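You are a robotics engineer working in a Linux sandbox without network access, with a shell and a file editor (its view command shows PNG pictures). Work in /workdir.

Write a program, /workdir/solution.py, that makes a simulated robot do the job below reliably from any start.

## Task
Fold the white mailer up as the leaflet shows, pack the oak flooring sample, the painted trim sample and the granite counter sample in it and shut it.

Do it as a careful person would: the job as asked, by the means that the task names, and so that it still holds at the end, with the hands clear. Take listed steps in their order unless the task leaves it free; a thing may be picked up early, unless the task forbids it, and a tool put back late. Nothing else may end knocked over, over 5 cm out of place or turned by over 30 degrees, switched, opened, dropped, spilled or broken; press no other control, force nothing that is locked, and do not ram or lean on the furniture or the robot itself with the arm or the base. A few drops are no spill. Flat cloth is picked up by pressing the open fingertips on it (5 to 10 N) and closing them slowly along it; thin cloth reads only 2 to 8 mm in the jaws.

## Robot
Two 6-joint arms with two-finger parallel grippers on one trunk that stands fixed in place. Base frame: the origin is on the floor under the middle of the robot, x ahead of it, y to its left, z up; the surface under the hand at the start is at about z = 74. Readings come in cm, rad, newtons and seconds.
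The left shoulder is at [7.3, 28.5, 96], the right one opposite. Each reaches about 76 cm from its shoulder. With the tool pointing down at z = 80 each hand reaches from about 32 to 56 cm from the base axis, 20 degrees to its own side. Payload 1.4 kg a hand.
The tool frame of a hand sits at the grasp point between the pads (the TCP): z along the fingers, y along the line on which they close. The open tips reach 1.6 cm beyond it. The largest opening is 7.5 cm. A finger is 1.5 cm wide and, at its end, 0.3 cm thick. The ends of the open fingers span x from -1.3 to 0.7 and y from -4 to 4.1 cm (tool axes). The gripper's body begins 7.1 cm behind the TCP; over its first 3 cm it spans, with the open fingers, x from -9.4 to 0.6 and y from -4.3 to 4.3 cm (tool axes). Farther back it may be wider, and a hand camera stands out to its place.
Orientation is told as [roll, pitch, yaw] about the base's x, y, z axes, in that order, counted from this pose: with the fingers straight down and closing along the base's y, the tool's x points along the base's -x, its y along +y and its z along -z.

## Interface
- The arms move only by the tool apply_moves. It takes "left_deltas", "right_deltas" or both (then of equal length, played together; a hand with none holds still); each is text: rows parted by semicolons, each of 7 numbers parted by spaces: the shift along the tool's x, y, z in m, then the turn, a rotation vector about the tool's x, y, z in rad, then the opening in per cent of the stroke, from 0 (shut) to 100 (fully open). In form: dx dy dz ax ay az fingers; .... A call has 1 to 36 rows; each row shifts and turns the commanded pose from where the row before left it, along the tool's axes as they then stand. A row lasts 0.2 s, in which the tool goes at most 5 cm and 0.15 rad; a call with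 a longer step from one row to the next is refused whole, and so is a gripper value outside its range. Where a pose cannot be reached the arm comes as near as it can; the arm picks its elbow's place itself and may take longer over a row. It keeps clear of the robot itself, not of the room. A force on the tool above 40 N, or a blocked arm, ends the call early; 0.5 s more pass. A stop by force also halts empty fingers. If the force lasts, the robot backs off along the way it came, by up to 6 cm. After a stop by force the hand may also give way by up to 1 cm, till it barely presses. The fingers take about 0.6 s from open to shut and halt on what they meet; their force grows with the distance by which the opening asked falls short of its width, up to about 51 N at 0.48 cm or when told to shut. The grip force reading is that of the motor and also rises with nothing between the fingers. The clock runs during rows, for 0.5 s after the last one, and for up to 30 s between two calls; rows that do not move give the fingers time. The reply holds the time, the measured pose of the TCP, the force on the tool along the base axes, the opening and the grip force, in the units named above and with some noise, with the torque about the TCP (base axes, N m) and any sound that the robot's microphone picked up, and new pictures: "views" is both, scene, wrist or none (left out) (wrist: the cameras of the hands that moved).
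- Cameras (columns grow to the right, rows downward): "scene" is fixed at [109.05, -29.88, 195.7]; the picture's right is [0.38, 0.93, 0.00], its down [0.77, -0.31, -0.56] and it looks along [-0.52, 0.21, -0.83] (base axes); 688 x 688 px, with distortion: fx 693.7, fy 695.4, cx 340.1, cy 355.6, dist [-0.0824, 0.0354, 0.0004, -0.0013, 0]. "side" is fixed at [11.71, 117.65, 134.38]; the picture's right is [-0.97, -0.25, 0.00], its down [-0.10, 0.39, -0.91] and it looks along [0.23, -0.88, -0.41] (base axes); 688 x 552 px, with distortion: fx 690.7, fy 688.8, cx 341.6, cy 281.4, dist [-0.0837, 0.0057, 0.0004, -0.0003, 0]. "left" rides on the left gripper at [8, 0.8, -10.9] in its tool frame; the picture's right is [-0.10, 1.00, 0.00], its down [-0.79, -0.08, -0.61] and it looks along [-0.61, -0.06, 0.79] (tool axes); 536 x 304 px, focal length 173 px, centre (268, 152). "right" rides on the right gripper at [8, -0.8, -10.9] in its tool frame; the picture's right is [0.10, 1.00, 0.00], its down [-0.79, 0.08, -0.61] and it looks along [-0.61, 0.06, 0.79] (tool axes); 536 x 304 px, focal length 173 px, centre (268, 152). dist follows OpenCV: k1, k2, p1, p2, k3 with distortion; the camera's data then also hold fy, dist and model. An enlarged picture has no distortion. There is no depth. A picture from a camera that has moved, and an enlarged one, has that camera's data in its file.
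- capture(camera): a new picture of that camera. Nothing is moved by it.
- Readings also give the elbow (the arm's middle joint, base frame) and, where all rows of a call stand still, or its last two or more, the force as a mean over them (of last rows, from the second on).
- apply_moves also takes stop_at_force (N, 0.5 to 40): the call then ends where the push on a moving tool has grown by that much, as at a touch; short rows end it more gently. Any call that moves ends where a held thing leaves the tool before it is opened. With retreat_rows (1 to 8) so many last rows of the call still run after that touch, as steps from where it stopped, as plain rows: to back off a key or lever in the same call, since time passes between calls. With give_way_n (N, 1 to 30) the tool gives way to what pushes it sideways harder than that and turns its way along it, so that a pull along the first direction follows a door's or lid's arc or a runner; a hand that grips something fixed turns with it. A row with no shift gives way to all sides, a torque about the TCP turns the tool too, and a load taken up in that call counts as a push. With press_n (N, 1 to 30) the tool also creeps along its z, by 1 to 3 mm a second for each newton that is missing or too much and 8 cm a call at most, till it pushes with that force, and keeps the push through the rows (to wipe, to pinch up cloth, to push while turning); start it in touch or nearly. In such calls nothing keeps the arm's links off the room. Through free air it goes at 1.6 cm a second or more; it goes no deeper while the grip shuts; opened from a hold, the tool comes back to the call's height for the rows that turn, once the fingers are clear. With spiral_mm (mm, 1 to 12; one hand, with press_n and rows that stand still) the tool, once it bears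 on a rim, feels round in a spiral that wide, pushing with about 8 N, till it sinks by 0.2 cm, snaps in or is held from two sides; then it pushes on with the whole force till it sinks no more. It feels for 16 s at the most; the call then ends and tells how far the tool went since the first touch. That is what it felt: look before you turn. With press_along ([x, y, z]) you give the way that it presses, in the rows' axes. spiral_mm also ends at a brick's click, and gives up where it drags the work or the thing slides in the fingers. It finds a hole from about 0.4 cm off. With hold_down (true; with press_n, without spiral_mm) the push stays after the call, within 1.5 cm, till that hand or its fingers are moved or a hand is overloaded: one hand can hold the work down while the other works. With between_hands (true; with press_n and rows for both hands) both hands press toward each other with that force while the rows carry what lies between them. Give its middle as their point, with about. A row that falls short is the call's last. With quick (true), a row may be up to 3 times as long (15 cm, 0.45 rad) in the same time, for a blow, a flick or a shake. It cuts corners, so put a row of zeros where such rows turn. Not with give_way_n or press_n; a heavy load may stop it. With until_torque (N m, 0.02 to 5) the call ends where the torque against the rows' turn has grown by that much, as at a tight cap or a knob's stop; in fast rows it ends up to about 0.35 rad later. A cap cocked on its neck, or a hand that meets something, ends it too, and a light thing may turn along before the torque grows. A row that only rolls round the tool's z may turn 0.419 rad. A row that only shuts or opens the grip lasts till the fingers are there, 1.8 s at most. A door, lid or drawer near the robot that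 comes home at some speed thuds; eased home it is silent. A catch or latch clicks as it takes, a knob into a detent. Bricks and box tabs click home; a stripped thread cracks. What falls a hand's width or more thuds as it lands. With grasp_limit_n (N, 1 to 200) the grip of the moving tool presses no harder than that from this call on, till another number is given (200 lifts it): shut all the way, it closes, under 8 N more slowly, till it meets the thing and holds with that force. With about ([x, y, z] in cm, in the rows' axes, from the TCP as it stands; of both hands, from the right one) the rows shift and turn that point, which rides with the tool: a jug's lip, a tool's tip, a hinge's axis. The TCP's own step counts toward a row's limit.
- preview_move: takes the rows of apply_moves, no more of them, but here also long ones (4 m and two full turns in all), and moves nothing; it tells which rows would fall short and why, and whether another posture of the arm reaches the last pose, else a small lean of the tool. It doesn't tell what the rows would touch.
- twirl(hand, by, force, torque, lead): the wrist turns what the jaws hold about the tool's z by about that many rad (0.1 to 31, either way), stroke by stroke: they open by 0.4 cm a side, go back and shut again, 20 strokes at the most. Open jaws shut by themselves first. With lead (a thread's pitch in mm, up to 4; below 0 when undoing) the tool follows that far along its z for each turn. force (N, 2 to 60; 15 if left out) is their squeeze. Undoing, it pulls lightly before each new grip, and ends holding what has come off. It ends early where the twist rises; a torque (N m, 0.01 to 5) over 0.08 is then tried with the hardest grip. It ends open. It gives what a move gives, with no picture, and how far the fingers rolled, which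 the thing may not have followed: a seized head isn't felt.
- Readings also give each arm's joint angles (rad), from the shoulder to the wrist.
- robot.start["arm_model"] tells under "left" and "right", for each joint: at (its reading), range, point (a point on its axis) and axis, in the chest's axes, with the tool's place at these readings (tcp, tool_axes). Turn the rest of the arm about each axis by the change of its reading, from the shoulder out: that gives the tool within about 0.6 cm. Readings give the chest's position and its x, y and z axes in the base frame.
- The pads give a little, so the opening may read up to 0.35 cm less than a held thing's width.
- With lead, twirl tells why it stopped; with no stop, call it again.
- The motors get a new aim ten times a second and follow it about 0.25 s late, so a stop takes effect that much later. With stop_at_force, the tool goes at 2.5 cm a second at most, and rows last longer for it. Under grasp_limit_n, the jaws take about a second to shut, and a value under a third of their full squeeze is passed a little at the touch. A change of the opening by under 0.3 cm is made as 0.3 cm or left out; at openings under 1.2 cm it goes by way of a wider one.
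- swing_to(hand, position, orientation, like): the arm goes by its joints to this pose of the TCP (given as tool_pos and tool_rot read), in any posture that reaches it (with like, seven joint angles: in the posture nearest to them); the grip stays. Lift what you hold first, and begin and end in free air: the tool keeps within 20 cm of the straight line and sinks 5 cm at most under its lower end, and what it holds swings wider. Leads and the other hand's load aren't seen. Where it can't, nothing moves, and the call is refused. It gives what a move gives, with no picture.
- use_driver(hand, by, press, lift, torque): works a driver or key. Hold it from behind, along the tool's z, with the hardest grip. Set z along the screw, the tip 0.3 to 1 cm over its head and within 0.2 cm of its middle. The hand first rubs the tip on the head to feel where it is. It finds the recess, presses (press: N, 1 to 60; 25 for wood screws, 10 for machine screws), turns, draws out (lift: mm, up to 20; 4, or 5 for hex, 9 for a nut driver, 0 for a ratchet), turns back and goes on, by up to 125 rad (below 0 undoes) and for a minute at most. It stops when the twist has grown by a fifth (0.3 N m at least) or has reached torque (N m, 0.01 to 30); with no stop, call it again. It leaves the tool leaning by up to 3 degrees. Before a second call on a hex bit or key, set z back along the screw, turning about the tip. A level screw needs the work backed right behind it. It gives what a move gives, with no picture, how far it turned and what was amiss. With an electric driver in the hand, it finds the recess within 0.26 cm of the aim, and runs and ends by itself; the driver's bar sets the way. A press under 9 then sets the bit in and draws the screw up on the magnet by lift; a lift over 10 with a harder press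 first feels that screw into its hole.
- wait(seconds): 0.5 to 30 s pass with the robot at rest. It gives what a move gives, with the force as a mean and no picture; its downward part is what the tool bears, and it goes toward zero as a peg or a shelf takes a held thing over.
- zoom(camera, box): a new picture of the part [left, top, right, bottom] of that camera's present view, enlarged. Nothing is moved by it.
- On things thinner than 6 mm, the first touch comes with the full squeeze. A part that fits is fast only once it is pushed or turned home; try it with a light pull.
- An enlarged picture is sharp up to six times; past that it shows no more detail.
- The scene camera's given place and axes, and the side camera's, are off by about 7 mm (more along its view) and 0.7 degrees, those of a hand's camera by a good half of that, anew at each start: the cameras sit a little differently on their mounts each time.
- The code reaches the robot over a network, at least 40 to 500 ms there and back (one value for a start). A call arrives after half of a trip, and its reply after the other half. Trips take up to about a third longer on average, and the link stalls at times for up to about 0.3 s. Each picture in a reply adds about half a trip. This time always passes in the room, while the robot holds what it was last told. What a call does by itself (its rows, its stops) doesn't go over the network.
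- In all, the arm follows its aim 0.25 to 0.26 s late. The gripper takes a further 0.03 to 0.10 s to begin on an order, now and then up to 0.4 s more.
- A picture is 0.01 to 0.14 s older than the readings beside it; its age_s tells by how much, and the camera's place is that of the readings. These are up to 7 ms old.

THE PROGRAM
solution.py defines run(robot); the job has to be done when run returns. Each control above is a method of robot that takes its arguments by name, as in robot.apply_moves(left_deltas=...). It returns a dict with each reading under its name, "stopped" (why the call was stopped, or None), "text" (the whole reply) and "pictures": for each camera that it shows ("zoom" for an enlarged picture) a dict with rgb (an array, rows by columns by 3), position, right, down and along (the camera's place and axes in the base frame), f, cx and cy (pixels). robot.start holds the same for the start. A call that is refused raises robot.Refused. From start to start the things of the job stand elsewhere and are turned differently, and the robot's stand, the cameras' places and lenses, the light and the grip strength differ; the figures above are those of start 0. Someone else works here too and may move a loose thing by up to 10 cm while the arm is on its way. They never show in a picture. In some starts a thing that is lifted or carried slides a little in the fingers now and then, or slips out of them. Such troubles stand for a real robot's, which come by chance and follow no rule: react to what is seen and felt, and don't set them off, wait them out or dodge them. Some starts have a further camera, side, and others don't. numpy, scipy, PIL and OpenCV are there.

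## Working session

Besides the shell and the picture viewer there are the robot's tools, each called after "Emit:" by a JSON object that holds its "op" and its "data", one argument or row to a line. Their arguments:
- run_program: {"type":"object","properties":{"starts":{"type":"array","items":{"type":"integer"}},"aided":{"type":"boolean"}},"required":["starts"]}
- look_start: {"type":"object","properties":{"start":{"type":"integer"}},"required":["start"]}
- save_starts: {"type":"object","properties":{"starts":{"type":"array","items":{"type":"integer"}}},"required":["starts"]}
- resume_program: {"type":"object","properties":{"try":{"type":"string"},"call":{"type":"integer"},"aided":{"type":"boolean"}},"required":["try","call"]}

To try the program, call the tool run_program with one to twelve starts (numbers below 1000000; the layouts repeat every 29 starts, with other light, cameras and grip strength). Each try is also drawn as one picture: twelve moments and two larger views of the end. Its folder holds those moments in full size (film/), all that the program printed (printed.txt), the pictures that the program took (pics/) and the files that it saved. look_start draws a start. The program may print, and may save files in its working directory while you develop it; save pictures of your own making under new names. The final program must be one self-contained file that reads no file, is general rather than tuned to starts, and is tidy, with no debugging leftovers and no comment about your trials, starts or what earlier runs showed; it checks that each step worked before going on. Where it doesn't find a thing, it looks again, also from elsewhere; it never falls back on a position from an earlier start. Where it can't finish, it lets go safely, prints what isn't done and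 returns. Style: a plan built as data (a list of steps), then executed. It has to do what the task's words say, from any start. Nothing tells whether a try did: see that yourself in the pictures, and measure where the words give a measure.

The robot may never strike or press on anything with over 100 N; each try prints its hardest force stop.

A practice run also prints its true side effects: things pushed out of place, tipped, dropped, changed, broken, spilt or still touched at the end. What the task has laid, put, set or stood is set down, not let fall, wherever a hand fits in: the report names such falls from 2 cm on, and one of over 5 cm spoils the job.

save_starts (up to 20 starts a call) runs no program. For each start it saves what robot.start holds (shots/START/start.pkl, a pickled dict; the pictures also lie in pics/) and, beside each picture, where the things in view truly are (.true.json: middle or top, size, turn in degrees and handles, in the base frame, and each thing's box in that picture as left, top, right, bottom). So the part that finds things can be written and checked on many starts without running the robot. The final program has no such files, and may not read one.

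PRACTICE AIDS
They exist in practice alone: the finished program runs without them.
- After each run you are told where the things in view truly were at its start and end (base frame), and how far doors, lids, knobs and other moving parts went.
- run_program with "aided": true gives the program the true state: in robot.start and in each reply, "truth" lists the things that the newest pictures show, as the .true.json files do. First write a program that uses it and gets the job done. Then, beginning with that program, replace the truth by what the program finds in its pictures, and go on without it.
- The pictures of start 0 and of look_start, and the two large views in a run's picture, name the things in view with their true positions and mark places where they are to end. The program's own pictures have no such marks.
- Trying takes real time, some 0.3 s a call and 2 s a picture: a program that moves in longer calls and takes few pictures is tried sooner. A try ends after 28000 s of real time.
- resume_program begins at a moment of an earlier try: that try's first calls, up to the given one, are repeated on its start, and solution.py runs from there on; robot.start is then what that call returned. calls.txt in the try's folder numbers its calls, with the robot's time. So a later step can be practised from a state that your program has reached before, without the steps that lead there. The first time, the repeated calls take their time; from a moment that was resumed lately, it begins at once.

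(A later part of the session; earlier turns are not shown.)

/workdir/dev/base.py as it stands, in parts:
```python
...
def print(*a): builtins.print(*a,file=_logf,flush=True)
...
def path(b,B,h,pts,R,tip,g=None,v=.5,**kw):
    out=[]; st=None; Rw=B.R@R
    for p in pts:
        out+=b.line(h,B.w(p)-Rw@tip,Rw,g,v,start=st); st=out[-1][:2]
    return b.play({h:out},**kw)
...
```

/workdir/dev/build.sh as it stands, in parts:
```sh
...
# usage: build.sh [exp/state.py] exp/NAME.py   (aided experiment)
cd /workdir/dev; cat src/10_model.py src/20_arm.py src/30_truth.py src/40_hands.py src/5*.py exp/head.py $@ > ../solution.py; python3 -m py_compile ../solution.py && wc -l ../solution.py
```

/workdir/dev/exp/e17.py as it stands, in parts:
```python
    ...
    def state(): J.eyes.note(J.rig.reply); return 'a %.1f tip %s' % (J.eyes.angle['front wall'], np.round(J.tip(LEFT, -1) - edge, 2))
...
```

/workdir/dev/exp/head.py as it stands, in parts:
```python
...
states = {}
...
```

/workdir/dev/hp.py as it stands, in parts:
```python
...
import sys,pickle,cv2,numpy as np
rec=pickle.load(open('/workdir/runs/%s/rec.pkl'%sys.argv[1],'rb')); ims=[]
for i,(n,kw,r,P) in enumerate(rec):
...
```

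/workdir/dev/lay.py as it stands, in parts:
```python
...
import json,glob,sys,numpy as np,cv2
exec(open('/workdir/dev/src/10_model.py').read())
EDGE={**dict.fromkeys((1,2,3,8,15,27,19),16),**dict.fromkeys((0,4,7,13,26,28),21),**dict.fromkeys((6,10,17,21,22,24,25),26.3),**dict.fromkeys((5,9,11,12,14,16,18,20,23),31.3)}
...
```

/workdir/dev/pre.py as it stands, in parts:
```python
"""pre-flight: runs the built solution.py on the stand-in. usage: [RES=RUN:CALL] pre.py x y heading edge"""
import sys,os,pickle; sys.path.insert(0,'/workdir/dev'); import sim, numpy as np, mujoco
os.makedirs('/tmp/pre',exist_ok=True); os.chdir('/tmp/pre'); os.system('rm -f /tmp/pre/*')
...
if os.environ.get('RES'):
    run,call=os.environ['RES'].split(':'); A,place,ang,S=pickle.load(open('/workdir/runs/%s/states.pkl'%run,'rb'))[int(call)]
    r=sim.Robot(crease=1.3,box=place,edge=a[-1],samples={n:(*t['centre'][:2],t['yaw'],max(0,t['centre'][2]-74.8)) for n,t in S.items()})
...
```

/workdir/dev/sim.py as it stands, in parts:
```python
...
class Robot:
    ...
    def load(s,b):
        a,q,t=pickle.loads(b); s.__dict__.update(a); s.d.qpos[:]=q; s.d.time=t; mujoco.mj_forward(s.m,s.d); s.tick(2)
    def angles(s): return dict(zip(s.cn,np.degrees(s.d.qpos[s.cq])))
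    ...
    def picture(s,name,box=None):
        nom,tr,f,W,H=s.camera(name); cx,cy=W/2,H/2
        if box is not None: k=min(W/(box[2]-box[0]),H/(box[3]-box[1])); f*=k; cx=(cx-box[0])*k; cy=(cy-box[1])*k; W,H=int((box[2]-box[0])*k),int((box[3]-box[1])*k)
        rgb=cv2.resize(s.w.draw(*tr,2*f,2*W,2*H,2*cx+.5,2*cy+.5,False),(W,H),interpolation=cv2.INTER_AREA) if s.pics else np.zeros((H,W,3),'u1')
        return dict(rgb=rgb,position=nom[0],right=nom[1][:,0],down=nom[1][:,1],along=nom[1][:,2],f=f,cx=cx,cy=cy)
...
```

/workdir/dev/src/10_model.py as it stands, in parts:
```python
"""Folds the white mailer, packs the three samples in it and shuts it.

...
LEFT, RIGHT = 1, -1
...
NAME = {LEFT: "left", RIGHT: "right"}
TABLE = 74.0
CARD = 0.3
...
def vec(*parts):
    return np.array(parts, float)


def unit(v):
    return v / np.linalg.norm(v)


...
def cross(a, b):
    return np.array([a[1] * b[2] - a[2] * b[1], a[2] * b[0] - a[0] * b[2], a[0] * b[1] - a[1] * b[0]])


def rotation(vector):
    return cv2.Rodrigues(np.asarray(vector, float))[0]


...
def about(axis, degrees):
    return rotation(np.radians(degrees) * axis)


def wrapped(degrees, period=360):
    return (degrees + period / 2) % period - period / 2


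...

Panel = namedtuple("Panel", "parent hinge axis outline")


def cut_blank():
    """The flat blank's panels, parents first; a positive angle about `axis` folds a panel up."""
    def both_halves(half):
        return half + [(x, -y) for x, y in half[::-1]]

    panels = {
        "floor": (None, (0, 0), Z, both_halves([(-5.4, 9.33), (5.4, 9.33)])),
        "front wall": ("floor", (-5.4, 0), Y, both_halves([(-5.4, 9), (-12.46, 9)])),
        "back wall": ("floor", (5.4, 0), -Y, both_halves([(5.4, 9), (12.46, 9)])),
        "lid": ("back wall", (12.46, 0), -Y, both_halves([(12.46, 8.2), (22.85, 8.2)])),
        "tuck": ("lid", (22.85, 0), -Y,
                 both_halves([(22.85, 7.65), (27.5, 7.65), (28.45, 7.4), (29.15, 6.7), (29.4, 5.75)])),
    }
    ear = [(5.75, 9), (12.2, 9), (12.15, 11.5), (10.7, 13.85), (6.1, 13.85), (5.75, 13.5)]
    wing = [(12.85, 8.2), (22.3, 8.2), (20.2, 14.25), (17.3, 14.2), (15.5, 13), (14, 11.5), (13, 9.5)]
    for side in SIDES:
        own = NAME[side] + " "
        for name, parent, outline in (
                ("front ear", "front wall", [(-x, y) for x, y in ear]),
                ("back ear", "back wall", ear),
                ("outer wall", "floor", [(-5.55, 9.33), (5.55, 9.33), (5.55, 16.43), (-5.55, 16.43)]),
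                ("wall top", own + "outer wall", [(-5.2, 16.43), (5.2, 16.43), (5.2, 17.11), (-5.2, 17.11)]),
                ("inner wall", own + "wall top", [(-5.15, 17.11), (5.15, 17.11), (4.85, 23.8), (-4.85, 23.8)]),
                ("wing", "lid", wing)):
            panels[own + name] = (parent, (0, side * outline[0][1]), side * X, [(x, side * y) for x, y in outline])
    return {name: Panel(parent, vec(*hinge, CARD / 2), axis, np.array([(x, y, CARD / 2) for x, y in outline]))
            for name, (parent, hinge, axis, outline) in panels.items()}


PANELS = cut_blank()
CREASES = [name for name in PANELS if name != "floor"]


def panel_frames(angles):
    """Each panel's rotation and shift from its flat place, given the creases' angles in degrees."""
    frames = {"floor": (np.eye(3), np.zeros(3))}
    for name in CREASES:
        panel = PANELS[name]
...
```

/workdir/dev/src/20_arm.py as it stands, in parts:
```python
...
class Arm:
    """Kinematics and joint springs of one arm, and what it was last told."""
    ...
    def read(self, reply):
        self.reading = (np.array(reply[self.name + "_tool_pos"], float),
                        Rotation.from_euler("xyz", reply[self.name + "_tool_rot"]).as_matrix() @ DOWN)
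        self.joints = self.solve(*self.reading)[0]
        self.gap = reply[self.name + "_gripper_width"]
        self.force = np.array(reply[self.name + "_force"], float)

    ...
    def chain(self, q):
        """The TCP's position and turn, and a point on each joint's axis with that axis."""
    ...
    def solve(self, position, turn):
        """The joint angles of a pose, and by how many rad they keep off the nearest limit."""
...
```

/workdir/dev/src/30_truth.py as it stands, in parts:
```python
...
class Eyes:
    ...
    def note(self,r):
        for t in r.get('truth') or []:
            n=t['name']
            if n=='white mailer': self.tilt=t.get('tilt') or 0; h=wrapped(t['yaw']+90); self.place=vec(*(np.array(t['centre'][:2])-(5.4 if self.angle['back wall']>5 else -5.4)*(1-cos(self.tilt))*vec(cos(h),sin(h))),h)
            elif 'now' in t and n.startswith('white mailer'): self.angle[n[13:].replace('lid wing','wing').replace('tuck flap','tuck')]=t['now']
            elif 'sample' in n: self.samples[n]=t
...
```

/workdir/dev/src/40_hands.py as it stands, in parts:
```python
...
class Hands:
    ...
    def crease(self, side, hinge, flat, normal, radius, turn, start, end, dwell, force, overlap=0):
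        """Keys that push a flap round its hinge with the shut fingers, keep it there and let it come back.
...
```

View /workdir/pics/m.png

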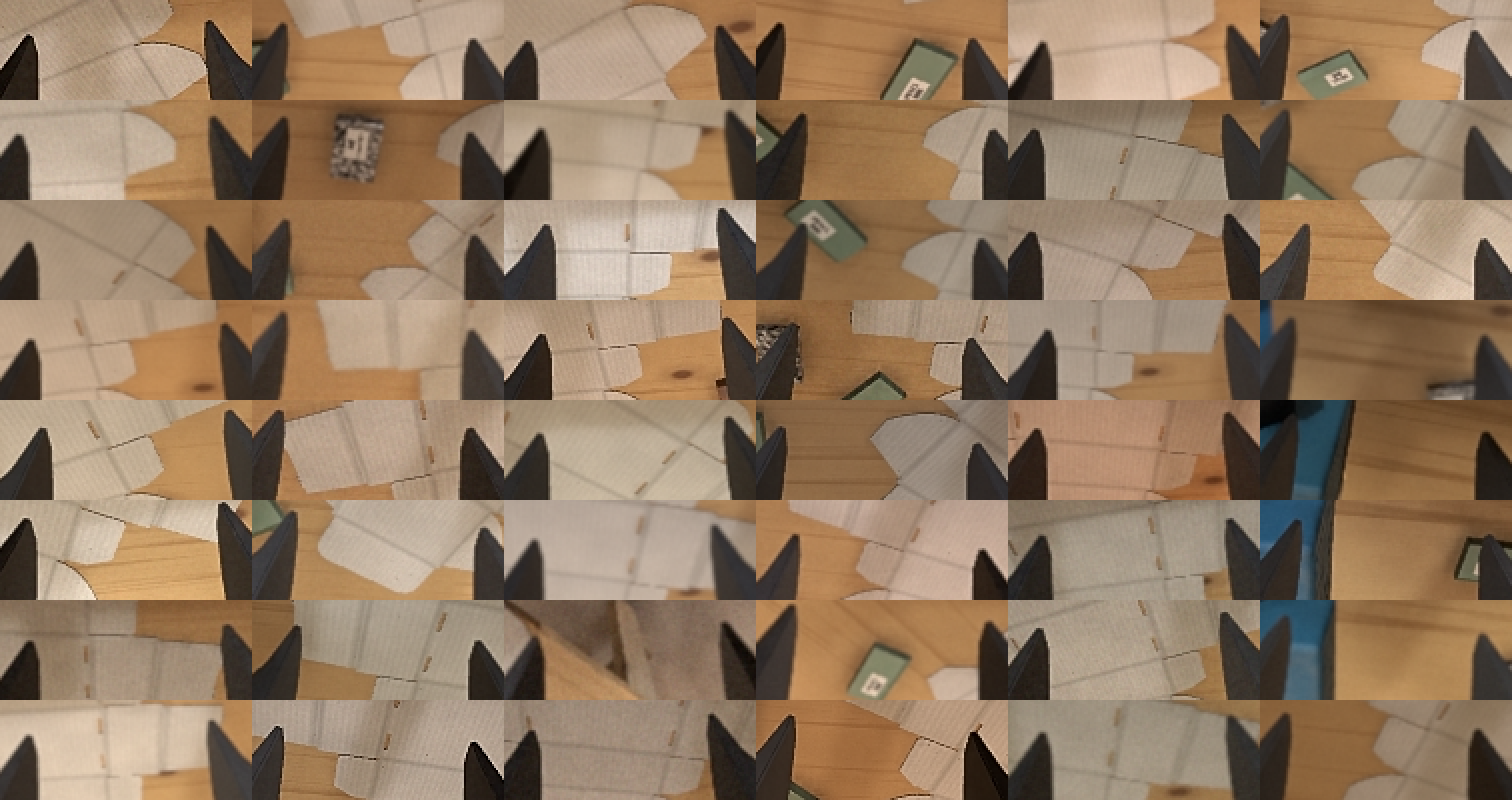

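```bash
cd /workdir; python3 - <<EOF
import pickle,numpy as np,cv2
from scipy.spatial.transform import Rotation
np.set_printoptions(suppress=True,precision=2,linewidth=170)
DOWN=np.diag([-1.,1,-1])
out={'left':[],'right':[]}
for s in range(0,31):
    st=pickle.load(open('/workdir/shots/%d/start.pkl'%s,'rb'))
    for c in('left','right'):
        p=st['pictures'][c]; R=Rotation.from_euler('xyz',st[c+'_tool_rot']).as_matrix()@DOWN; t=np.array(st[c+'_tool_pos'])
        C=R.T@np.c_[p['right'],p['down'],p['along']]; o=R.T@(p['position']-t)
        if s<1: print(c,o,C.T)
        row=[]
        for f in(-1,1):
            q=(np.array([.55,f*3.9,1.6])-o)@C; u=q[:2]/q[2]*p['f']+[p['cx'],p['cy']]
            if s<1: print(u,q[2])
            x0,y0=np.round(u).astype(int)-12; w=p['rgb'][y0:y0+25,x0:x0+25,0].astype('f4'); w=cv2.resize(w,None,fx=4,fy=4,interpolation=cv2.INTER_CUBIC)
            lo,hi=np.percentile(w,[5,70]); m=(w<(lo+hi)/2).astype('u1'); n,lab=cv2.connectedComponents(m); k=np.bincount(lab[-1][lab[-1]>0]).argmax() if (lab[-1]>0).any() else 0
            ys,xs=np.nonzero(lab==k); top=ys<ys.min()+6; a=np.array([xs[top].mean(),ys.min()])/4-.375+[x0,y0]
            row+=list(a-u)+[hi/lo]
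        out[c].append(row)
for c in out:
    a=np.array(out[c]); print(c,np.median(a,0),1.48*np.median(abs(a-np.median(a,0)),0)); print(np.c_[(a[:,0]+a[:,3])/2,(a[:,1]+a[:,4])/2,a[:,3]-a[:,0],a[:,4]-a[:,1],np.minimum(a[:,2],a[:,5])][:14].T)
EOF
```

```text
left [  7.98   0.83 -10.91] [[-0.1   1.   -0.  ]
 [-0.79 -0.08 -0.61]
 [-0.61 -0.06  0.79]]
[220.93 134.82] 14.690449871696435
[313.73 127.11] 14.234589452770376
right [  7.92  -0.82 -10.86] [[ 0.1   1.   -0.  ]
 [-0.79  0.08 -0.61]
 [-0.61  0.06  0.79]]
[221.66 126.6 ] 14.156287675179566
[314.9  134.61] 14.630451296358364
left [-1.29 -0.15  4.13  0.09 -0.45  3.51] [2.23 3.54 0.33 2.86 4.12 0.7 ]
[[-3.25 -3.37  1.01 -5.68  3.17 -2.42 -3.5   1.35 -3.3   0.91  0.73  0.59  3.61  0.95]
 [ 0.29  2.25  2.8  -1.23 -5.21 -2.27  3.66 -5.67 -3.03  2.52 -0.3  -3.3  -3.98 -0.57]
 [-2.28  3.65  1.58  5.01  1.93  3.58 -2.33 -6.03  6.34  4.4  -0.55 -1.88  0.71  1.87]
 [ 0.46  0.17 -0.7  -1.29 -1.39  0.47  0.06 -0.22 -0.97 -0.15 -0.29 -0.11 -1.11 -0.34]
 [ 3.76  3.83  3.43  3.73  4.15  2.73  2.96  4.    4.03  3.05  3.51  2.84  3.05  3.56]]
right [-1.32 -2.63  2.92  0.31 -1.55  3.35] [4.72 5.97 0.41 2.84 2.98 0.43]
[[-0.75 -2.49 -3.17 -0.2   7.24 -4.71 -0.55  3.37  4.64 -1.69 -3.64 -4.34 -2.87 -2.62]
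 [ 2.52  1.26 -3.28 -2.33 -2.3  -5.76 -0.26  0.58  1.1  -3.44  0.61 -7.2  -5.61  2.31]
 [ 1.98  3.89  2.69  0.87  2.18  1.76  1.56 -2.35 -3.51  1.7   1.83 15.03  3.25  5.87]
 [-0.01 -0.31  0.18 -0.12 -0.    1.21 -0.11 -0.16 -0.61  1.23  0.04 11.3   1.22  0.49]
 [ 3.42  3.17  2.88  3.2   3.9   2.86  2.74  2.61  2.74  2.81  2.94  2.6   3.2   2.86]]
```

```bash
cd /workdir/dev
python3 - <<'EOF'
import re
s=open('src/10_model.py').read()
old=s[s.index('Panel = namedtuple'):]
new='''Panel = namedtuple("Panel", "parent hinge axis outline")


def cut_blank():
    """The flat blank's panels, parents first; a positive angle about `axis` folds a panel up."""
    def both_halves(half):
        return half + [(x, -y) for x, y in half[::-1]]

    panels = {
        "floor": (None, (0, 0), Z, both_halves([(-5.4, 9.33), (5.4, 9.33)])),
        "front wall": ("floor", (-5.4, 0), Y,
                       both_halves([(-11.3, 0.4), (-11.7, 0.9), (-12.46, 1.15), (-12.46, 9), (-5.4, 9)])),
        "back wall": ("floor", (5.4, 0), -Y, both_halves([(5.4, 9), (12.46, 9)])),
        "lid": ("back wall", (12.46, 0), -Y, both_halves([(12.46, 8.2), (22.85, 8.2)])),
        "tuck": ("lid", (22.85, 0), -Y,
                 both_halves([(22.85, 7.65), (27.5, 7.65), (28.45, 7.4), (29.15, 6.7), (29.4, 5.75)])),
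    }
    ear = [(5.75, 9), (12.2, 9), (12.15, 11.5), (10.7, 13.85), (6.1, 13.85), (5.75, 13.5)]
    wing = [(12.85, 8.2), (22.3, 8.2), (20.2, 14.25), (17.3, 14.2), (15.5, 13), (14, 11.5), (13, 9.5)]
    inner = [(5.15, 17.11), (4.85, 23.8), (3.7, 23.8), (3.6, 24.15), (2, 24.15), (1.9, 23.8)]
    for side in SIDES:
        own = NAME[side] + " "
        for name, parent, outline in (
                ("front ear", "front wall", [(-x, y) for x, y in ear]),
                ("back ear", "back wall", ear),
                ("outer wall", "floor", [(-5.55, 9.33), (5.55, 9.33), (5.55, 16.43), (-5.55, 16.43)]),
                ("wall top", own + "outer wall", [(-5.2, 16.43), (5.2, 16.43), (5.2, 17.11), (-5.2, 17.11)]),
                ("inner wall", own + "wall top", inner + [(-x, y) for x, y in inner[::-1]]),
                ("wing", "lid", wing)):
            panels[own + name] = (parent, (0, side * outline[0][1]), side * X, [(x, side * y) for x, y in outline])
    return {name: Panel(parent, vec(*hinge, CARD / 2), axis, np.array([(x, y, CARD / 2) for x, y in outline]))
            for name, (parent, hinge, axis, outline) in panels.items()}


PANELS = cut_blank()
PARTS = list(PANELS)
CREASES = PARTS[1:]
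SLOTS = [np.array([(along * x, side * y, CARD / 2) for x, y in ((1.72, 8.33), (4, 8.33), (4, 8.78), (1.72, 8.78))])
         for along in SIDES for side in SIDES]


def panel_frames(place, angles):
    """The turns and shifts that take each panel from the flat blank to the base, given the creases' angles."""
    frames = {"floor": (about(Z, place[2]), vec(*place[:2], TABLE))}
    for name, angle in zip(CREASES, angles):
        panel = PANELS[name]
        turn, (parent_turn, parent_shift) = about(panel.axis, angle), frames[panel.parent]
        frames[name] = (parent_turn @ turn, parent_turn @ (panel.hinge - turn @ panel.hinge) + parent_shift)
    return [np.array(column) for column in zip(*frames.values())]


'''
open('src/10_model.py','w').write(s.replace(old,new))
EOF
cat > src/25_view.py <<'EOF'
# ---------------------------------------------------------------- fitting the blank to pictures

# A state holds the mailer's place, its creases' angles, the errors of each arm's joint readings (degrees)
# and those of the fixed camera's axes (degrees) and place.
PLACE, ANGLES = slice(0, 3), slice(3, 19)
ERRORS = {LEFT: slice(19, 25), RIGHT: slice(25, 31), "scene": slice(31, 37)}
ENTRY = {name: ANGLES.start + number for number, name in enumerate(CREASES)}
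STATE_SIZE = 37


def blank_labels():
    """A map of the flat blank, 20 cells to the cm, that holds each panel's number (255 beside it)."""
    labels = np.full((1200, 1200), 255, np.uint8)
    for number, panel in enumerate(PANELS.values()):
        cv2.fillPoly(labels, [np.int32(np.round(panel.outline[:, :2] * 20 + 600))], number)
    return labels


def label_at(points):
    cells = np.clip(np.round(points[..., :2] * 20 + 600), 0, 1199).astype(int)
    return LABELS[cells[..., 1], cells[..., 0]]


def lineage(name):
    return [] if name is None else [name] + lineage(PANELS[name].parent)


def rim_marks():
    """Points along the panels' rims: place, outward direction, panel and whether they lie on its crease."""
    marks = []
    rims = [(number, panel.outline, 1) for number, panel in enumerate(PANELS.values())] + [(0, slot, -1) for slot in SLOTS]
    for number, outline, sense in rims:
        sense *= np.sign(cv2.contourArea(np.float32(outline[:, :2]), True))
        for start, end in zip(outline, np.roll(outline, -1, 0)):
            out, count = sense * cross(unit(end - start), Z), max(1, round(np.linalg.norm(end - start) / 0.7))
            for point in start + np.outer((np.arange(count) + 0.5) / count, end - start):
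                beside = label_at(point + 0.12 * out)
                if beside in (255, number) or PARTS[beside] == PANELS[PARTS[number]].parent:
                    marks.append((point, out, number, beside < number))
    return [np.array(column) for column in zip(*marks)]


LABELS = blank_labels()
MARK_POINT, MARK_OUT, MARK_PANEL, MARK_CREASE = rim_marks()
MOVED_BY = np.array([[True] * 3 + [crease in lineage(name) for crease in CREASES] for name in PARTS])
HINGES, HINGE_AXES = (np.array([getattr(panel, part) for panel in PANELS.values()]) for part in ("hinge", "axis"))


def apply(turns, vectors):
    return np.einsum("nij,nj->ni", turns, vectors)


def screws(points, axes):
    """The spin and the shift of the origin for one degree about each axis through its point."""
    return np.radians(np.hstack([axes, np.cross(points, axes)]))


def corners(*spans):
    return np.array(np.meshgrid(*spans)).reshape(3, -1).T


def arm_solids(arm, joints):
    """Clouds of points whose hulls cover an arm."""
    position, turn, points, _ = arm.chain(joints)
    finger = np.vstack([corners((-0.6, 0.55), (0, 0.3), 1.6), corners((-9.4, 0.6), (0, 2.1), -4.5)]) + arm.gap / 2 * Y
    hand = [finger, finger * (1, -1, 1), corners((-9.4, 0.6), (-4.3, 4.3), (-7.8, -4.5)),
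            corners((-9.4, -1.5), (-3, 3), (-20, -7.8)), corners((-2, 9), (-0.9, 0.9), (-12.7, -11.7)),
            corners((7.3, 10.2), (-2, 2), (-13.2, -10.3))]
    links = [np.vstack([end + corners(*[(-3.2, 3.2)] * 3) for end in ends]) for ends in zip(points[:4], points[1:])]
    return [position + part @ turn.T for part in hand], links


BEAM = corners((-5, 13), (-38, 38), (85, 92))
Sight = namedtuple("Sight", "marks pixels normals steps slopes")
Sight.__doc__ = "The marks in view: their pixels, the edges' normals, the pixels in a step and the steps per unit of the state."


class View:
    """An undistorted picture and its camera, whose place is corrected by one part of the state."""

    def __init__(self, picture, position, axes, part, errors):
        self.rgb, self.f, self.centre = picture["rgb"], picture["f"], vec(picture["cx"], picture["cy"])
        self.position, self.axes, self.part, self.errors = position, axes, part, errors
        logs = np.log(cv2.GaussianBlur(np.float32(self.rgb), (0, 0), 0.7) + 12)
        self.features = np.dstack([logs[..., 2] - logs[..., 0], logs[..., 2]])
        self.clear = np.ones(self.rgb.shape[:2], np.float32)

    def camera(self, state):
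        spin, shift = np.split(state[self.part] @ self.errors, 2)
        return self.position + cross(spin, self.position) + shift, rotation(spin) @ self.axes

    def project(self, points, state):
        """The points' pixels and depths."""
        position, axes = self.camera(state)
        local = (points - position) @ axes
        return local[..., :2] / np.maximum(local[..., 2:], 0.5) * self.f + self.centre, local[..., 2]

    def hide(self, solids, state, margin):
        """Leaves out the parts of the picture that the solids cover."""
        for solid in solids:
            pixels, depths = self.project(solid, state)
            if depths.max() > 1:
                hull = cv2.convexHull(np.int32(pixels))
                cv2.fillConvexPoly(self.clear, hull, 0)
                cv2.polylines(self.clear, [hull], True, 0, int(min(40, 3 + 2 * margin * self.f / np.abs(depths).mean())))

    def sample(self, image, pixels):
        """The image's values at a table of pixels; zero beside it."""
        return cv2.remap(image, np.float32(pixels), None, cv2.INTER_LINEAR)

    def sight(self, state, chosen):
        """Works out where the chosen marks should show, on the card's face toward the camera."""
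        turns, shifts = panel_frames(state[PLACE], state[ANGLES])
        position, axes = self.camera(state)
        bends = np.r_[0, state[ANGLES]][MARK_PANEL] * MARK_CREASE
        marks = np.flatnonzero(chosen & (~MARK_CREASE | (np.abs(bends) > 25)))
        panels, eyes = MARK_PANEL[marks], np.einsum("nji,nj->ni", turns, position - shifts)
        face = np.sign(eyes[panels, 2:] - CARD / 2) * CARD / 2
        flat = MARK_POINT[marks] + face * (Z - MARK_OUT[marks] * np.clip(bends[marks, None] / 90, -1, 1))
        points, outs = apply(turns[panels], flat) + shifts[panels], apply(turns[panels], MARK_OUT[marks])
        pixels, depths = self.project(points, state)

        local = np.einsum("nji,nmj->nmi", turns, points - shifts[:, None])
        drop = eyes[:, None, 2] - local[..., 2]
        share = (eyes[:, None, 2] - CARD / 2) / np.where(drop == 0, 1e-9, drop)
        pierced = label_at(eyes[:, None] + share[..., None] * (local - eyes[:, None])) == np.arange(len(PARTS))[:, None]
        covered = (pierced & (share > 0) & ((1 - share) * depths > 0.45)).any(0)

        across = np.cross(points - position, np.cross(turns[panels, :, 2], outs))
        across *= np.sign(np.sum(across * outs, 1, keepdims=True))
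        length = np.linalg.norm(across @ axes[:, :2], axis=1, keepdims=True) + 1e-9
        steps = np.maximum(1, 0.08 * self.f / np.maximum(depths, 1))
        pull = across / length * (self.f / np.maximum(depths, 1) / steps)[:, None]
        wrench = np.hstack([np.cross(points, pull), pull])
        motions = screws(apply(turns, HINGES) + shifts, apply(turns, HINGE_AXES))
        slopes = np.zeros((len(marks), STATE_SIZE))
        slopes[:, :ANGLES.stop] = np.hstack([pull[:, :2], wrench @ motions.T]) * MOVED_BY[panels]
        slopes[:, self.part] = -wrench @ self.errors.T
        shown = ~covered & (depths > 2) & (length[:, 0] > 0.25 * depths) & (self.sample(self.clear, pixels[None])[0] > 0.99)
        return Sight(*(part[shown] for part in (marks, pixels, across @ axes[:, :2] / length, steps, slopes)))

    def edges(self, sight, span):
        """How much each step along the marks' normals, out to the span, looks like the card's rim (0 to 1)."""
        if not len(sight.marks):
            return np.zeros((0, 2 * span + 1))
        normals = (sight.normals * sight.steps[:, None])[:, None]
        line = sight.pixels[:, None] + np.arange(-span - 1, span + 2)[:, None] * normals
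        one, two = (self.sample(self.features, line + way * normals[..., ::-1] * (1, -1)) for way in (1.5, -1.5))
        drop, skew = (one + two)[:, :-2] / 2 - (one + two)[:, 2:] / 2, np.abs(one - two)[:, 1:-1]
        rise = np.where(MARK_CREASE[sight.marks, None, None], (0.7, 1), (0, 0.5))
        strength = np.maximum(0, np.maximum(drop, -rise * drop) - 0.8 * skew) @ (1.5, 1)
        clear = self.sample(self.clear, line) > 0.99
        return np.tanh(strength / 0.4) * (clear[:, :-2] & clear[:, 2:])


def peaks(edges):
    """The steps of each row's strongest edges, and their strengths."""
    before, here, after = edges[:, :-2], edges[:, 1:-1], edges[:, 2:]
    strengths = here * ((here > before) & (here >= after))
    steps = np.arange(here.shape[1]) - here.shape[1] // 2 + (after - before) / np.maximum(1e-3, 4 * here - 2 * (before + after))
    best = np.argsort(-strengths, axis=1)[:, :5]
    return np.take_along_axis(steps, best, 1), np.take_along_axis(strengths, best, 1)


CLUTTER, TRUST = 0.12, 0.3
DICE = np.random.default_rng(0).normal(size=(40, STATE_SIZE)) * np.linspace(0, 1.6, 40)[:, None]


def refine(views, state, mean, covariance, chosen, tries=1):
    """Moves the state to where the marks best meet the pictures' edges; gives it with its new covariance.

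    With several tries, starts scattered like the covariance are each drawn to edges ever nearer, and the best one wins.
    """
    sights = [view.sight(state, chosen) for view in views]
    found = [peaks(view.edges(sight, 32 if tries > 1 else 10)) for view, sight in zip(views, sights)]
    slopes, steps, strengths = (np.vstack(part) for part in ([sight.slopes for sight in sights], *zip(*found)))
    prior, spread = np.linalg.inv(covariance), np.sum(slopes @ covariance * slopes, 1)
    shifts = DICE[:tries] @ np.linalg.cholesky(covariance).T
    for haze in (0.2, 0.1, 0.04, 0.015, 0.005, 0, 0) if tries > 1 else (0.01, 0, 0):
        blur = 1.2 + np.minimum(haze * spread, 60)
        misses = steps - (shifts @ slopes.T)[..., None]
        fits = strengths * np.exp(-misses ** 2 / (2 * blur[:, None]))
        weights = TRUST * fits / ((CLUTTER + fits.sum(2)) * blur)[..., None]
        information = prior + (slopes.T * weights.sum(2)[:, None]) @ slopes
        wanted = np.sum(weights * steps, 2) @ slopes + prior @ (mean - state)
        shifts = np.linalg.solve(information, wanted[..., None])[..., 0]
    strays = state + shifts - mean
    best = np.argmax(TRUST * np.log(CLUTTER + fits.sum(2)).sum(1) - np.sum(strays @ prior * strays, 1) / 2)
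    return state + shifts[best], np.linalg.inv(information[best])


def support(views, state, chosen):
    """How well each chosen mark in view is met by an edge (0 to 1)."""
    return np.concatenate([(view.edges(view.sight(state, chosen), 2) * (0.5, 0.9, 1, 0.9, 0.5)).max(1) for view in views])


def scan(views, state, crease, mean, spread, chosen):
    """The angle of one crease that the pictures bear out best."""
    def merit(angle):
        trial = state.copy()
        trial[ENTRY[crease]] = angle
        return TRUST * np.log((CLUTTER + support(views, trial, chosen)) / 0.3).sum() - ((angle - mean) / spread) ** 2 / 2

    return max(np.arange(mean - 2.5 * spread, mean + 2.5 * spread, 3.5), key=merit)


EOF
cat > vlib.py <<'EOF'
import sys,os,time,glob,pickle,json; sys.path.insert(0,'/workdir/dev')
def log(*a): print(*a)
exec(''.join(open('/workdir/dev/src/'+f).read() for f in('10_model.py','20_arm.py','25_view.py')))
np.set_printoptions(suppress=True,precision=2,linewidth=200)
def looks(run):
    """(index, last reply, pictures, true place, true angles) at each look"""
    rec=pickle.load(open('/workdir/runs/%s/rec.pkl'%run,'rb')); A={n:0. for n in CREASES}; out=[]; last=None; P={}
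    st='/workdir/runs/%s/states.pkl'%run
    if not rec[0][3] and os.path.exists(st): S=pickle.load(open(st,'rb')); A.update(S[min(S)][2])
    Zs=sorted(glob.glob('/workdir/runs/%s/pics/*_zoom.json'%run)); nz=sum(n=='zoom' for n,*_ in rec); Zs=Zs[len(Zs)-nz:]
    for i,(n,kw,r,pics) in enumerate(rec):
        if 't' in r: last=r; P={}
        for t in r.get('truth') or []:
            m=t['name']
            if m=='white mailer': tilt=t.get('tilt') or 0; place=vec(*t['centre'][:2],wrapped(t['yaw']+90))
            elif 'now' in t and m.startswith('white mailer'): A[m[13:].replace('lid wing','wing').replace('tuck flap','tuck')]=t['now']
        for c,p in pics.items(): P[c]={**p,'rgb':cv2.imdecode(p['rgb'],1)}
        if n=='zoom':
            f=Zs.pop(0); P['zoom']={k:np.array(v) if isinstance(v,list) else v for k,v in json.load(open(f)).items()}; P['zoom']['rgb']=cv2.imread(f[:-4]+'png')[...,::-1].copy()
            if 'left' in P and 'right' in P: out.append((i,last,P,place,dict(A)))
            P={}
    return rec[0],out
def draw(views,state,tag=''):
    ims=[]
    for v in views:
        im=v.rgb[...,::-1].copy(); im[v.clear<.5]=im[v.clear<.5]*.7+[60,0,0]; k=536/im.shape[1]; im=cv2.resize(im,None,fx=k,fy=k,interpolation=cv2.INTER_AREA)
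        s=v.sight(state,np.ones(len(MARK_PANEL),bool)); e=v.edges(s,1).max(1)
        for p,w in zip(s.pixels,e): cv2.circle(im,tuple(np.int32(np.round(p*k*4))),4,(0,200,0) if w>.2 else (0,0,255),-1,16,2)
        o=max(0,(im.shape[0]-304)//2); im=im[o:o+304]; im=cv2.copyMakeBorder(im,0,304-im.shape[0],0,0,0); ims.append(im)
    cv2.putText(ims[0],tag,(3,16),0,.6,(0,255,255),2); return ims
def sheet(ims,cols=3,out='/workdir/pics/m.png'):
    while len(ims)%cols: ims.append(ims[0]*0)
    cv2.imwrite(out,np.vstack([np.hstack(ims[i:i+cols]) for i in range(0,len(ims),cols)]))
EOF
cat > v.py <<'EOF'
from vlib import *
MOUNT={s:(vec(8,.8*s,-10.9),Rotation.from_matrix(np.array([[-.1*s,1,0],[-.79,-.08*s,-.61],[-.61,-.06*s,.79]]).T).as_matrix()) for s in SIDES}
def axes_of(p): return Rotation.from_matrix(np.c_[p['right'],p['down'],p['along']]).as_matrix()
def mount_shift(p,side,gap):
    at,axes=MOUNT[side]; rows=[]; 
    for f in SIDES:
        q=(vec(.55,f*(gap/2+.17),1.6)-at)@axes; u=q[:2]/q[2]*p['f']+[p['cx'],p['cy']]
        x0,y0=np.round(u).astype(int)-14; w=cv2.resize(np.float32(p['rgb'][y0:y0+29,x0:x0+29,0]),None,fx=4,fy=4,interpolation=cv2.INTER_CUBIC)
        lo,hi=np.percentile(w,[4,70]); lab=cv2.connectedComponents(np.uint8(w<(lo+hi)/2))[1]
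        if not lab[-1].any(): return
        ys,xs=np.nonzero(lab==np.bincount(lab[-1][lab[-1]>0]).argmax()); a=vec(xs[ys<ys.min()+6].mean(),ys.min()+4)/4-.375+[x0,y0]
        if ys.min()==0 or hi<2*lo: return
        d=(a-[p['cx'],p['cy']])/p['f']; rows+=[(1,0,-d[0],q[0]-d[0]*q[2]),(0,1,-d[1],q[1]-d[1]*q[2])]
    rows=np.array(rows); t,res=np.linalg.lstsq(rows[:,:3],rows[:,3],rcond=None)[:2]
    if res[0]<.02: return axes@t
def views_of(P,arms,state,shift):
    V=[]; solids={s:arm_solids(a,a.joints+np.radians(state[ERRORS[s]])) for s,a in arms.items()}
    for s,a in arms.items():
        p=P[NAME[s]]; C=axes_of(p); R=C@MOUNT[s][1].T; _,_,pts,ax=a.chain(a.joints)
        v=View(p,p['position']+R@shift[s],C,ERRORS[s],screws(pts,ax)); v.hide(solids[s][0][:4],state,.3); v.hide(sum(solids[-s],[BEAM]),state,.8); V.append(v)
    if 'zoom' in P:
        p=P['zoom']; C=axes_of(p); v=View(p,p['position'],C,ERRORS['scene'],np.vstack([screws(np.tile(p['position'],(3,1)),C.T),np.c_[np.zeros((3,3)),C.T]])); v.hide(sum(solids[1]+solids[-1] if 0 else [solids[1][0],solids[1][1],solids[-1][0],solids[-1][1]],[BEAM]),state,.8); V.append(v)
    return V
def mounts(run):
    first,L=looks(run if int(run[:3])<24 else '023_start25'); sh={}
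    for s in SIDES:
        T=[mount_shift(P[NAME[s]],s,r[NAME[s]+'_gripper_width']) for _,r,P,*_ in L if r[NAME[s]+'_gripper_width']>5]+[mount_shift({**first[3][NAME[s]],'rgb':cv2.imdecode(first[3][NAME[s]]['rgb'],1)},s,7.5)]
        T=np.array([t for t in T if t is not None]); sh[s]=np.median(T,0) if len(T) else np.zeros(3)
        if __name__=='__main__': print('mount',s,len(T),sh[s],T.std(0) if len(T) else '')
    return sh
ALL=np.ones(len(MARK_PANEL),bool); JS=vec(.4,.4,.5,1,.9,1)
if __name__=='__main__':
    run=sys.argv[1]; first,L=looks(run); sh=mounts(run); ims=[]; rng=np.random.default_rng(1); sc=np.zeros(6); scs=vec(.7,.7,.7,.7,.7,1.5)
    for i,r,P,place,A in L:
        arms={s:Arm(s,r) for s in SIDES}; true=np.r_[place,[A[c] for c in CREASES],np.zeros(12),sc]; sg=np.r_[.05,.05,.3,[3]*16,JS,JS,scs]
        t0=time.time(); V=views_of(P,arms,true,sh); C=np.diag(sg**2); s,_=refine(V,true,true,C,ALL,24); V=views_of(P,arms,s,sh)
        for k in range(2): s,Cp=refine(V,s,true,C,ALL)
        sc=s[ERRORS['scene']]; scs=np.sqrt(np.diag(Cp))[ERRORS['scene']]*1.5
        tips=[(lambda a:a.chain(a.joints+np.radians(s[ERRORS[k]]))[0]-a.reading[0])(arms[k]) for k in SIDES]
        print(i,'%.2f'%(time.time()-t0),' '.join('%d/%.2f'%(len(x),(x>.2).mean()) for x in(support([v],s,ALL) for v in V) if len(x)),'L',s[ERRORS[1]].round(1),tips[0].round(1),'R',s[ERRORS[-1]].round(1),tips[1].round(1),' '.join('%s%+.0f'%(''.join(w[0] for w in c.split()),d) for c,d in zip(CREASES,(s-true)[ANGLES]) if abs(d)>3))
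        ims.append(draw(V,s,str(i)))
    sheet(sum(ims[slice(*map(int,sys.argv[2:5]))],[]) if len(sys.argv)>2 else sum(ims[:6],[]))
EOF
python3 v.py 023_start25 0 12 2
```

```text
mount 1 7 [-0.04 -0.28 -0.45] [0.01 0.   0.02]
mount -1 2 [ 0.46 -0.24 -0.42] [0.02 0.   0.02]
5 0.07 180/0.87 185/0.85 281/0.99 L [-0.3 -0.5  0.3 -0.3 -0.5 -2.2] [-0.1 -0.1  0.2] R [ 0.  -0.3 -0.1  0.1  0.2  2.6] [-0.1  0.1  0.2] 
12 0.06 114/0.92 183/0.96 267/0.97 L [-0.1  0.2  0.2 -0.5 -0.1 -1.9] [ 0.1 -0.2 -0.3] R [-0.2 -0.6  0.  -0.2  0.   2.5] [0.3 0.2 0.5] 
17 0.06 125/0.96 179/0.94 262/0.98 L [ 0.1 -0.   0.3 -0.3 -0.2 -2. ] [-0. -0. -0.] R [-0.3 -0.5 -0.1 -0.1  0.   2.4] [0.3 0.1 0.5] 
23 0.06 217/0.91 182/0.91 279/0.97 L [-0.1 -0.2  0.  -0.1 -0.4 -2.2] [ 0.1 -0.1  0.1] R [-0.3 -0.5 -0.1 -0.2 -0.2  2.4] [0.4 0.2 0.4] 
30 0.06 179/0.96 126/0.85 224/0.97 L [ 0.2 -0.7  0.1  0.2 -0.2 -2.1] [0.2 0.  0.4] R [-0.1 -0.  -0.  -0.3 -0.   2.2] [0.2 0.2 0. ] 
35 0.06 175/0.95 133/0.92 222/0.97 L [ 0.3 -0.6  0.   0.3 -0.1 -2.1] [0.2 0.  0.4] R [-0.2 -0.   0.3 -0.3 -0.1  2.2] [ 0.  0. -0.] 
41 0.07 179/0.87 227/0.82 234/0.95 L [ 0.3 -0.5 -0.1  0.3 -0.2 -2.3] [0.2 0.  0.4] R [-0.1 -0.   0.1 -0.7  0.2  2.2] [ 0.3  0.2 -0. ] rwt+5 riw+5
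46 0.06 166/0.93 205/0.89 222/0.98 L [ 0.3 -0.6  0.   0.3 -0.3 -2.3] [0.2 0.1 0.5] R [-0.4 -0.4 -0.3  0.6  0.3  2. ] [ 0.2 -0.1  0.4] 
53 0.08 274/0.74 292/0.79 287/0.75 L [-0.3 -0.  -0.1 -0.6 -0.3 -2. ] [ 0.2 -0.2  0.1] R [-0.3  0.2 -0.  -0.4 -0.   2.2] [ 0.2 -0.1 -0. ] 
62 0.06 205/0.90 216/0.84 252/0.96 L [ 0.3 -0.5  0.   0.6 -0.  -1.5] [-0.1  0.2  0.2] R [-0.4 -0.5  0.  -0.3 -0.4  2.5] [0.4 0.2 0.5] 
66 0.06 167/0.93 195/0.83 245/0.96 L [ 0.3 -0.6 -0.   0.4  0.1 -1.7] [-0.   0.1  0.3] R [-0.3 -0.5 -0.2 -0.  -0.3  2.5] [0.4 0.2 0.6] 
71 0.07 226/0.90 271/0.81 260/0.94 L [ 0.3 -0.6 -0.   0.5  0.  -1.5] [-0.   0.1  0.3] R [-0.4 -0.1 -0.2  0.7 -0.1  1.8] [-0.1 -0.2  0.1] 
76 0.07 221/0.90 185/0.87 236/0.97 L [ 0.4 -0.6  0.   0.4  0.2 -1.5] [-0.   0.1  0.3] R [-0.3 -0.6  0.1  0.3 -0.5  2.2] [-0.1 -0.1  0.3] 
80 0.08 229/0.90 184/0.86 265/0.95 L [ 0.2  0.  -0.2  0.1 -0.2 -1.4] [0.1 0.1 0.1] R [-0.3 -0.6  0.1  0.2 -0.4  2.1] [-0.1 -0.   0.3] 
85 0.07 266/0.84 190/0.87 249/0.95 L [ 0.3 -0.3 -0.   0.1 -0.4 -1.3] [0.  0.3 0.1] R [-0.3 -0.8  0.3  0.2 -0.2  2.2] [-0.1 -0.1  0.3] 
89 0.07 174/0.95 190/0.87 308/0.94 L [ 0.1 -0.1  0.1 -0.2 -0.1 -2. ] [ 0.1 -0.1 -0. ] R [-0.5 -0.8  0.4  0.3 -0.3  2.1] [-0.1 -0.2  0.3] 
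96 0.06 63/0.89 257/0.69 304/0.92 L [ 0.1 -0.2  0.  -0.1 -0.8 -0.9] [0.2 0.1 0.2] R [-0.4 -0.4  0.2  0.4 -0.4  1.6] [-0.2 -0.2  0.1] 
100 0.06 64/0.88 191/0.74 301/0.91 L [ 0.1 -0.3  0.  -0.1 -0.8 -1. ] [0.2 0.2 0.3] R [-0.3 -0.1  0.2 -0.7 -0.3  2.1] [ 0.3  0.1 -0.1] rbe+4
109 0.08 316/0.82 184/0.80 252/0.88 L [ 0.2 -0.3 -0.2  0.  -0.2 -1.4] [0.1 0.1 0.2] R [-0.2 -0.1  0.3 -0.6 -0.4  2.1] [ 0.1  0.2 -0.1] 
114 0.07 296/0.89 126/0.77 245/0.90 L [ 0.8  0.4  0.2 -0.4  0.3 -0.5] [ 0.   0.3 -0.2] R [-0.2 -0.3  0.2 -0.2  0.3  1.9] [ 0.1 -0.   0.2] 
119 0.06 155/0.87 113/0.76 111/0.87 L [ 0.5 -0.3  0.3 -0.2  0.1 -0.6] [0.  0.3 0.1] R [-0.1 -0.4  0.2 -0.2  0.4  1.4] [ 0.1 -0.   0.2] lwt+3 liw+3
124 0.06 176/0.83 116/0.79 153/0.90 L [ 0.8 -0.2  0.9 -1.1  0.7 -1.5] [-0.1  0.3  0.2] R [-0.1 -0.5  0.3 -0.1  0.4  1.5] [ 0.1 -0.1  0.3] 
129 0.06 178/0.83 115/0.77 156/0.92 L [ 0.8 -0.1  1.  -1.3  0.7 -1.3] [-0.2  0.3  0.2] R [-0.1 -0.5  0.4 -0.2  0.5  1.5] [ 0.1 -0.1  0.3] 
```

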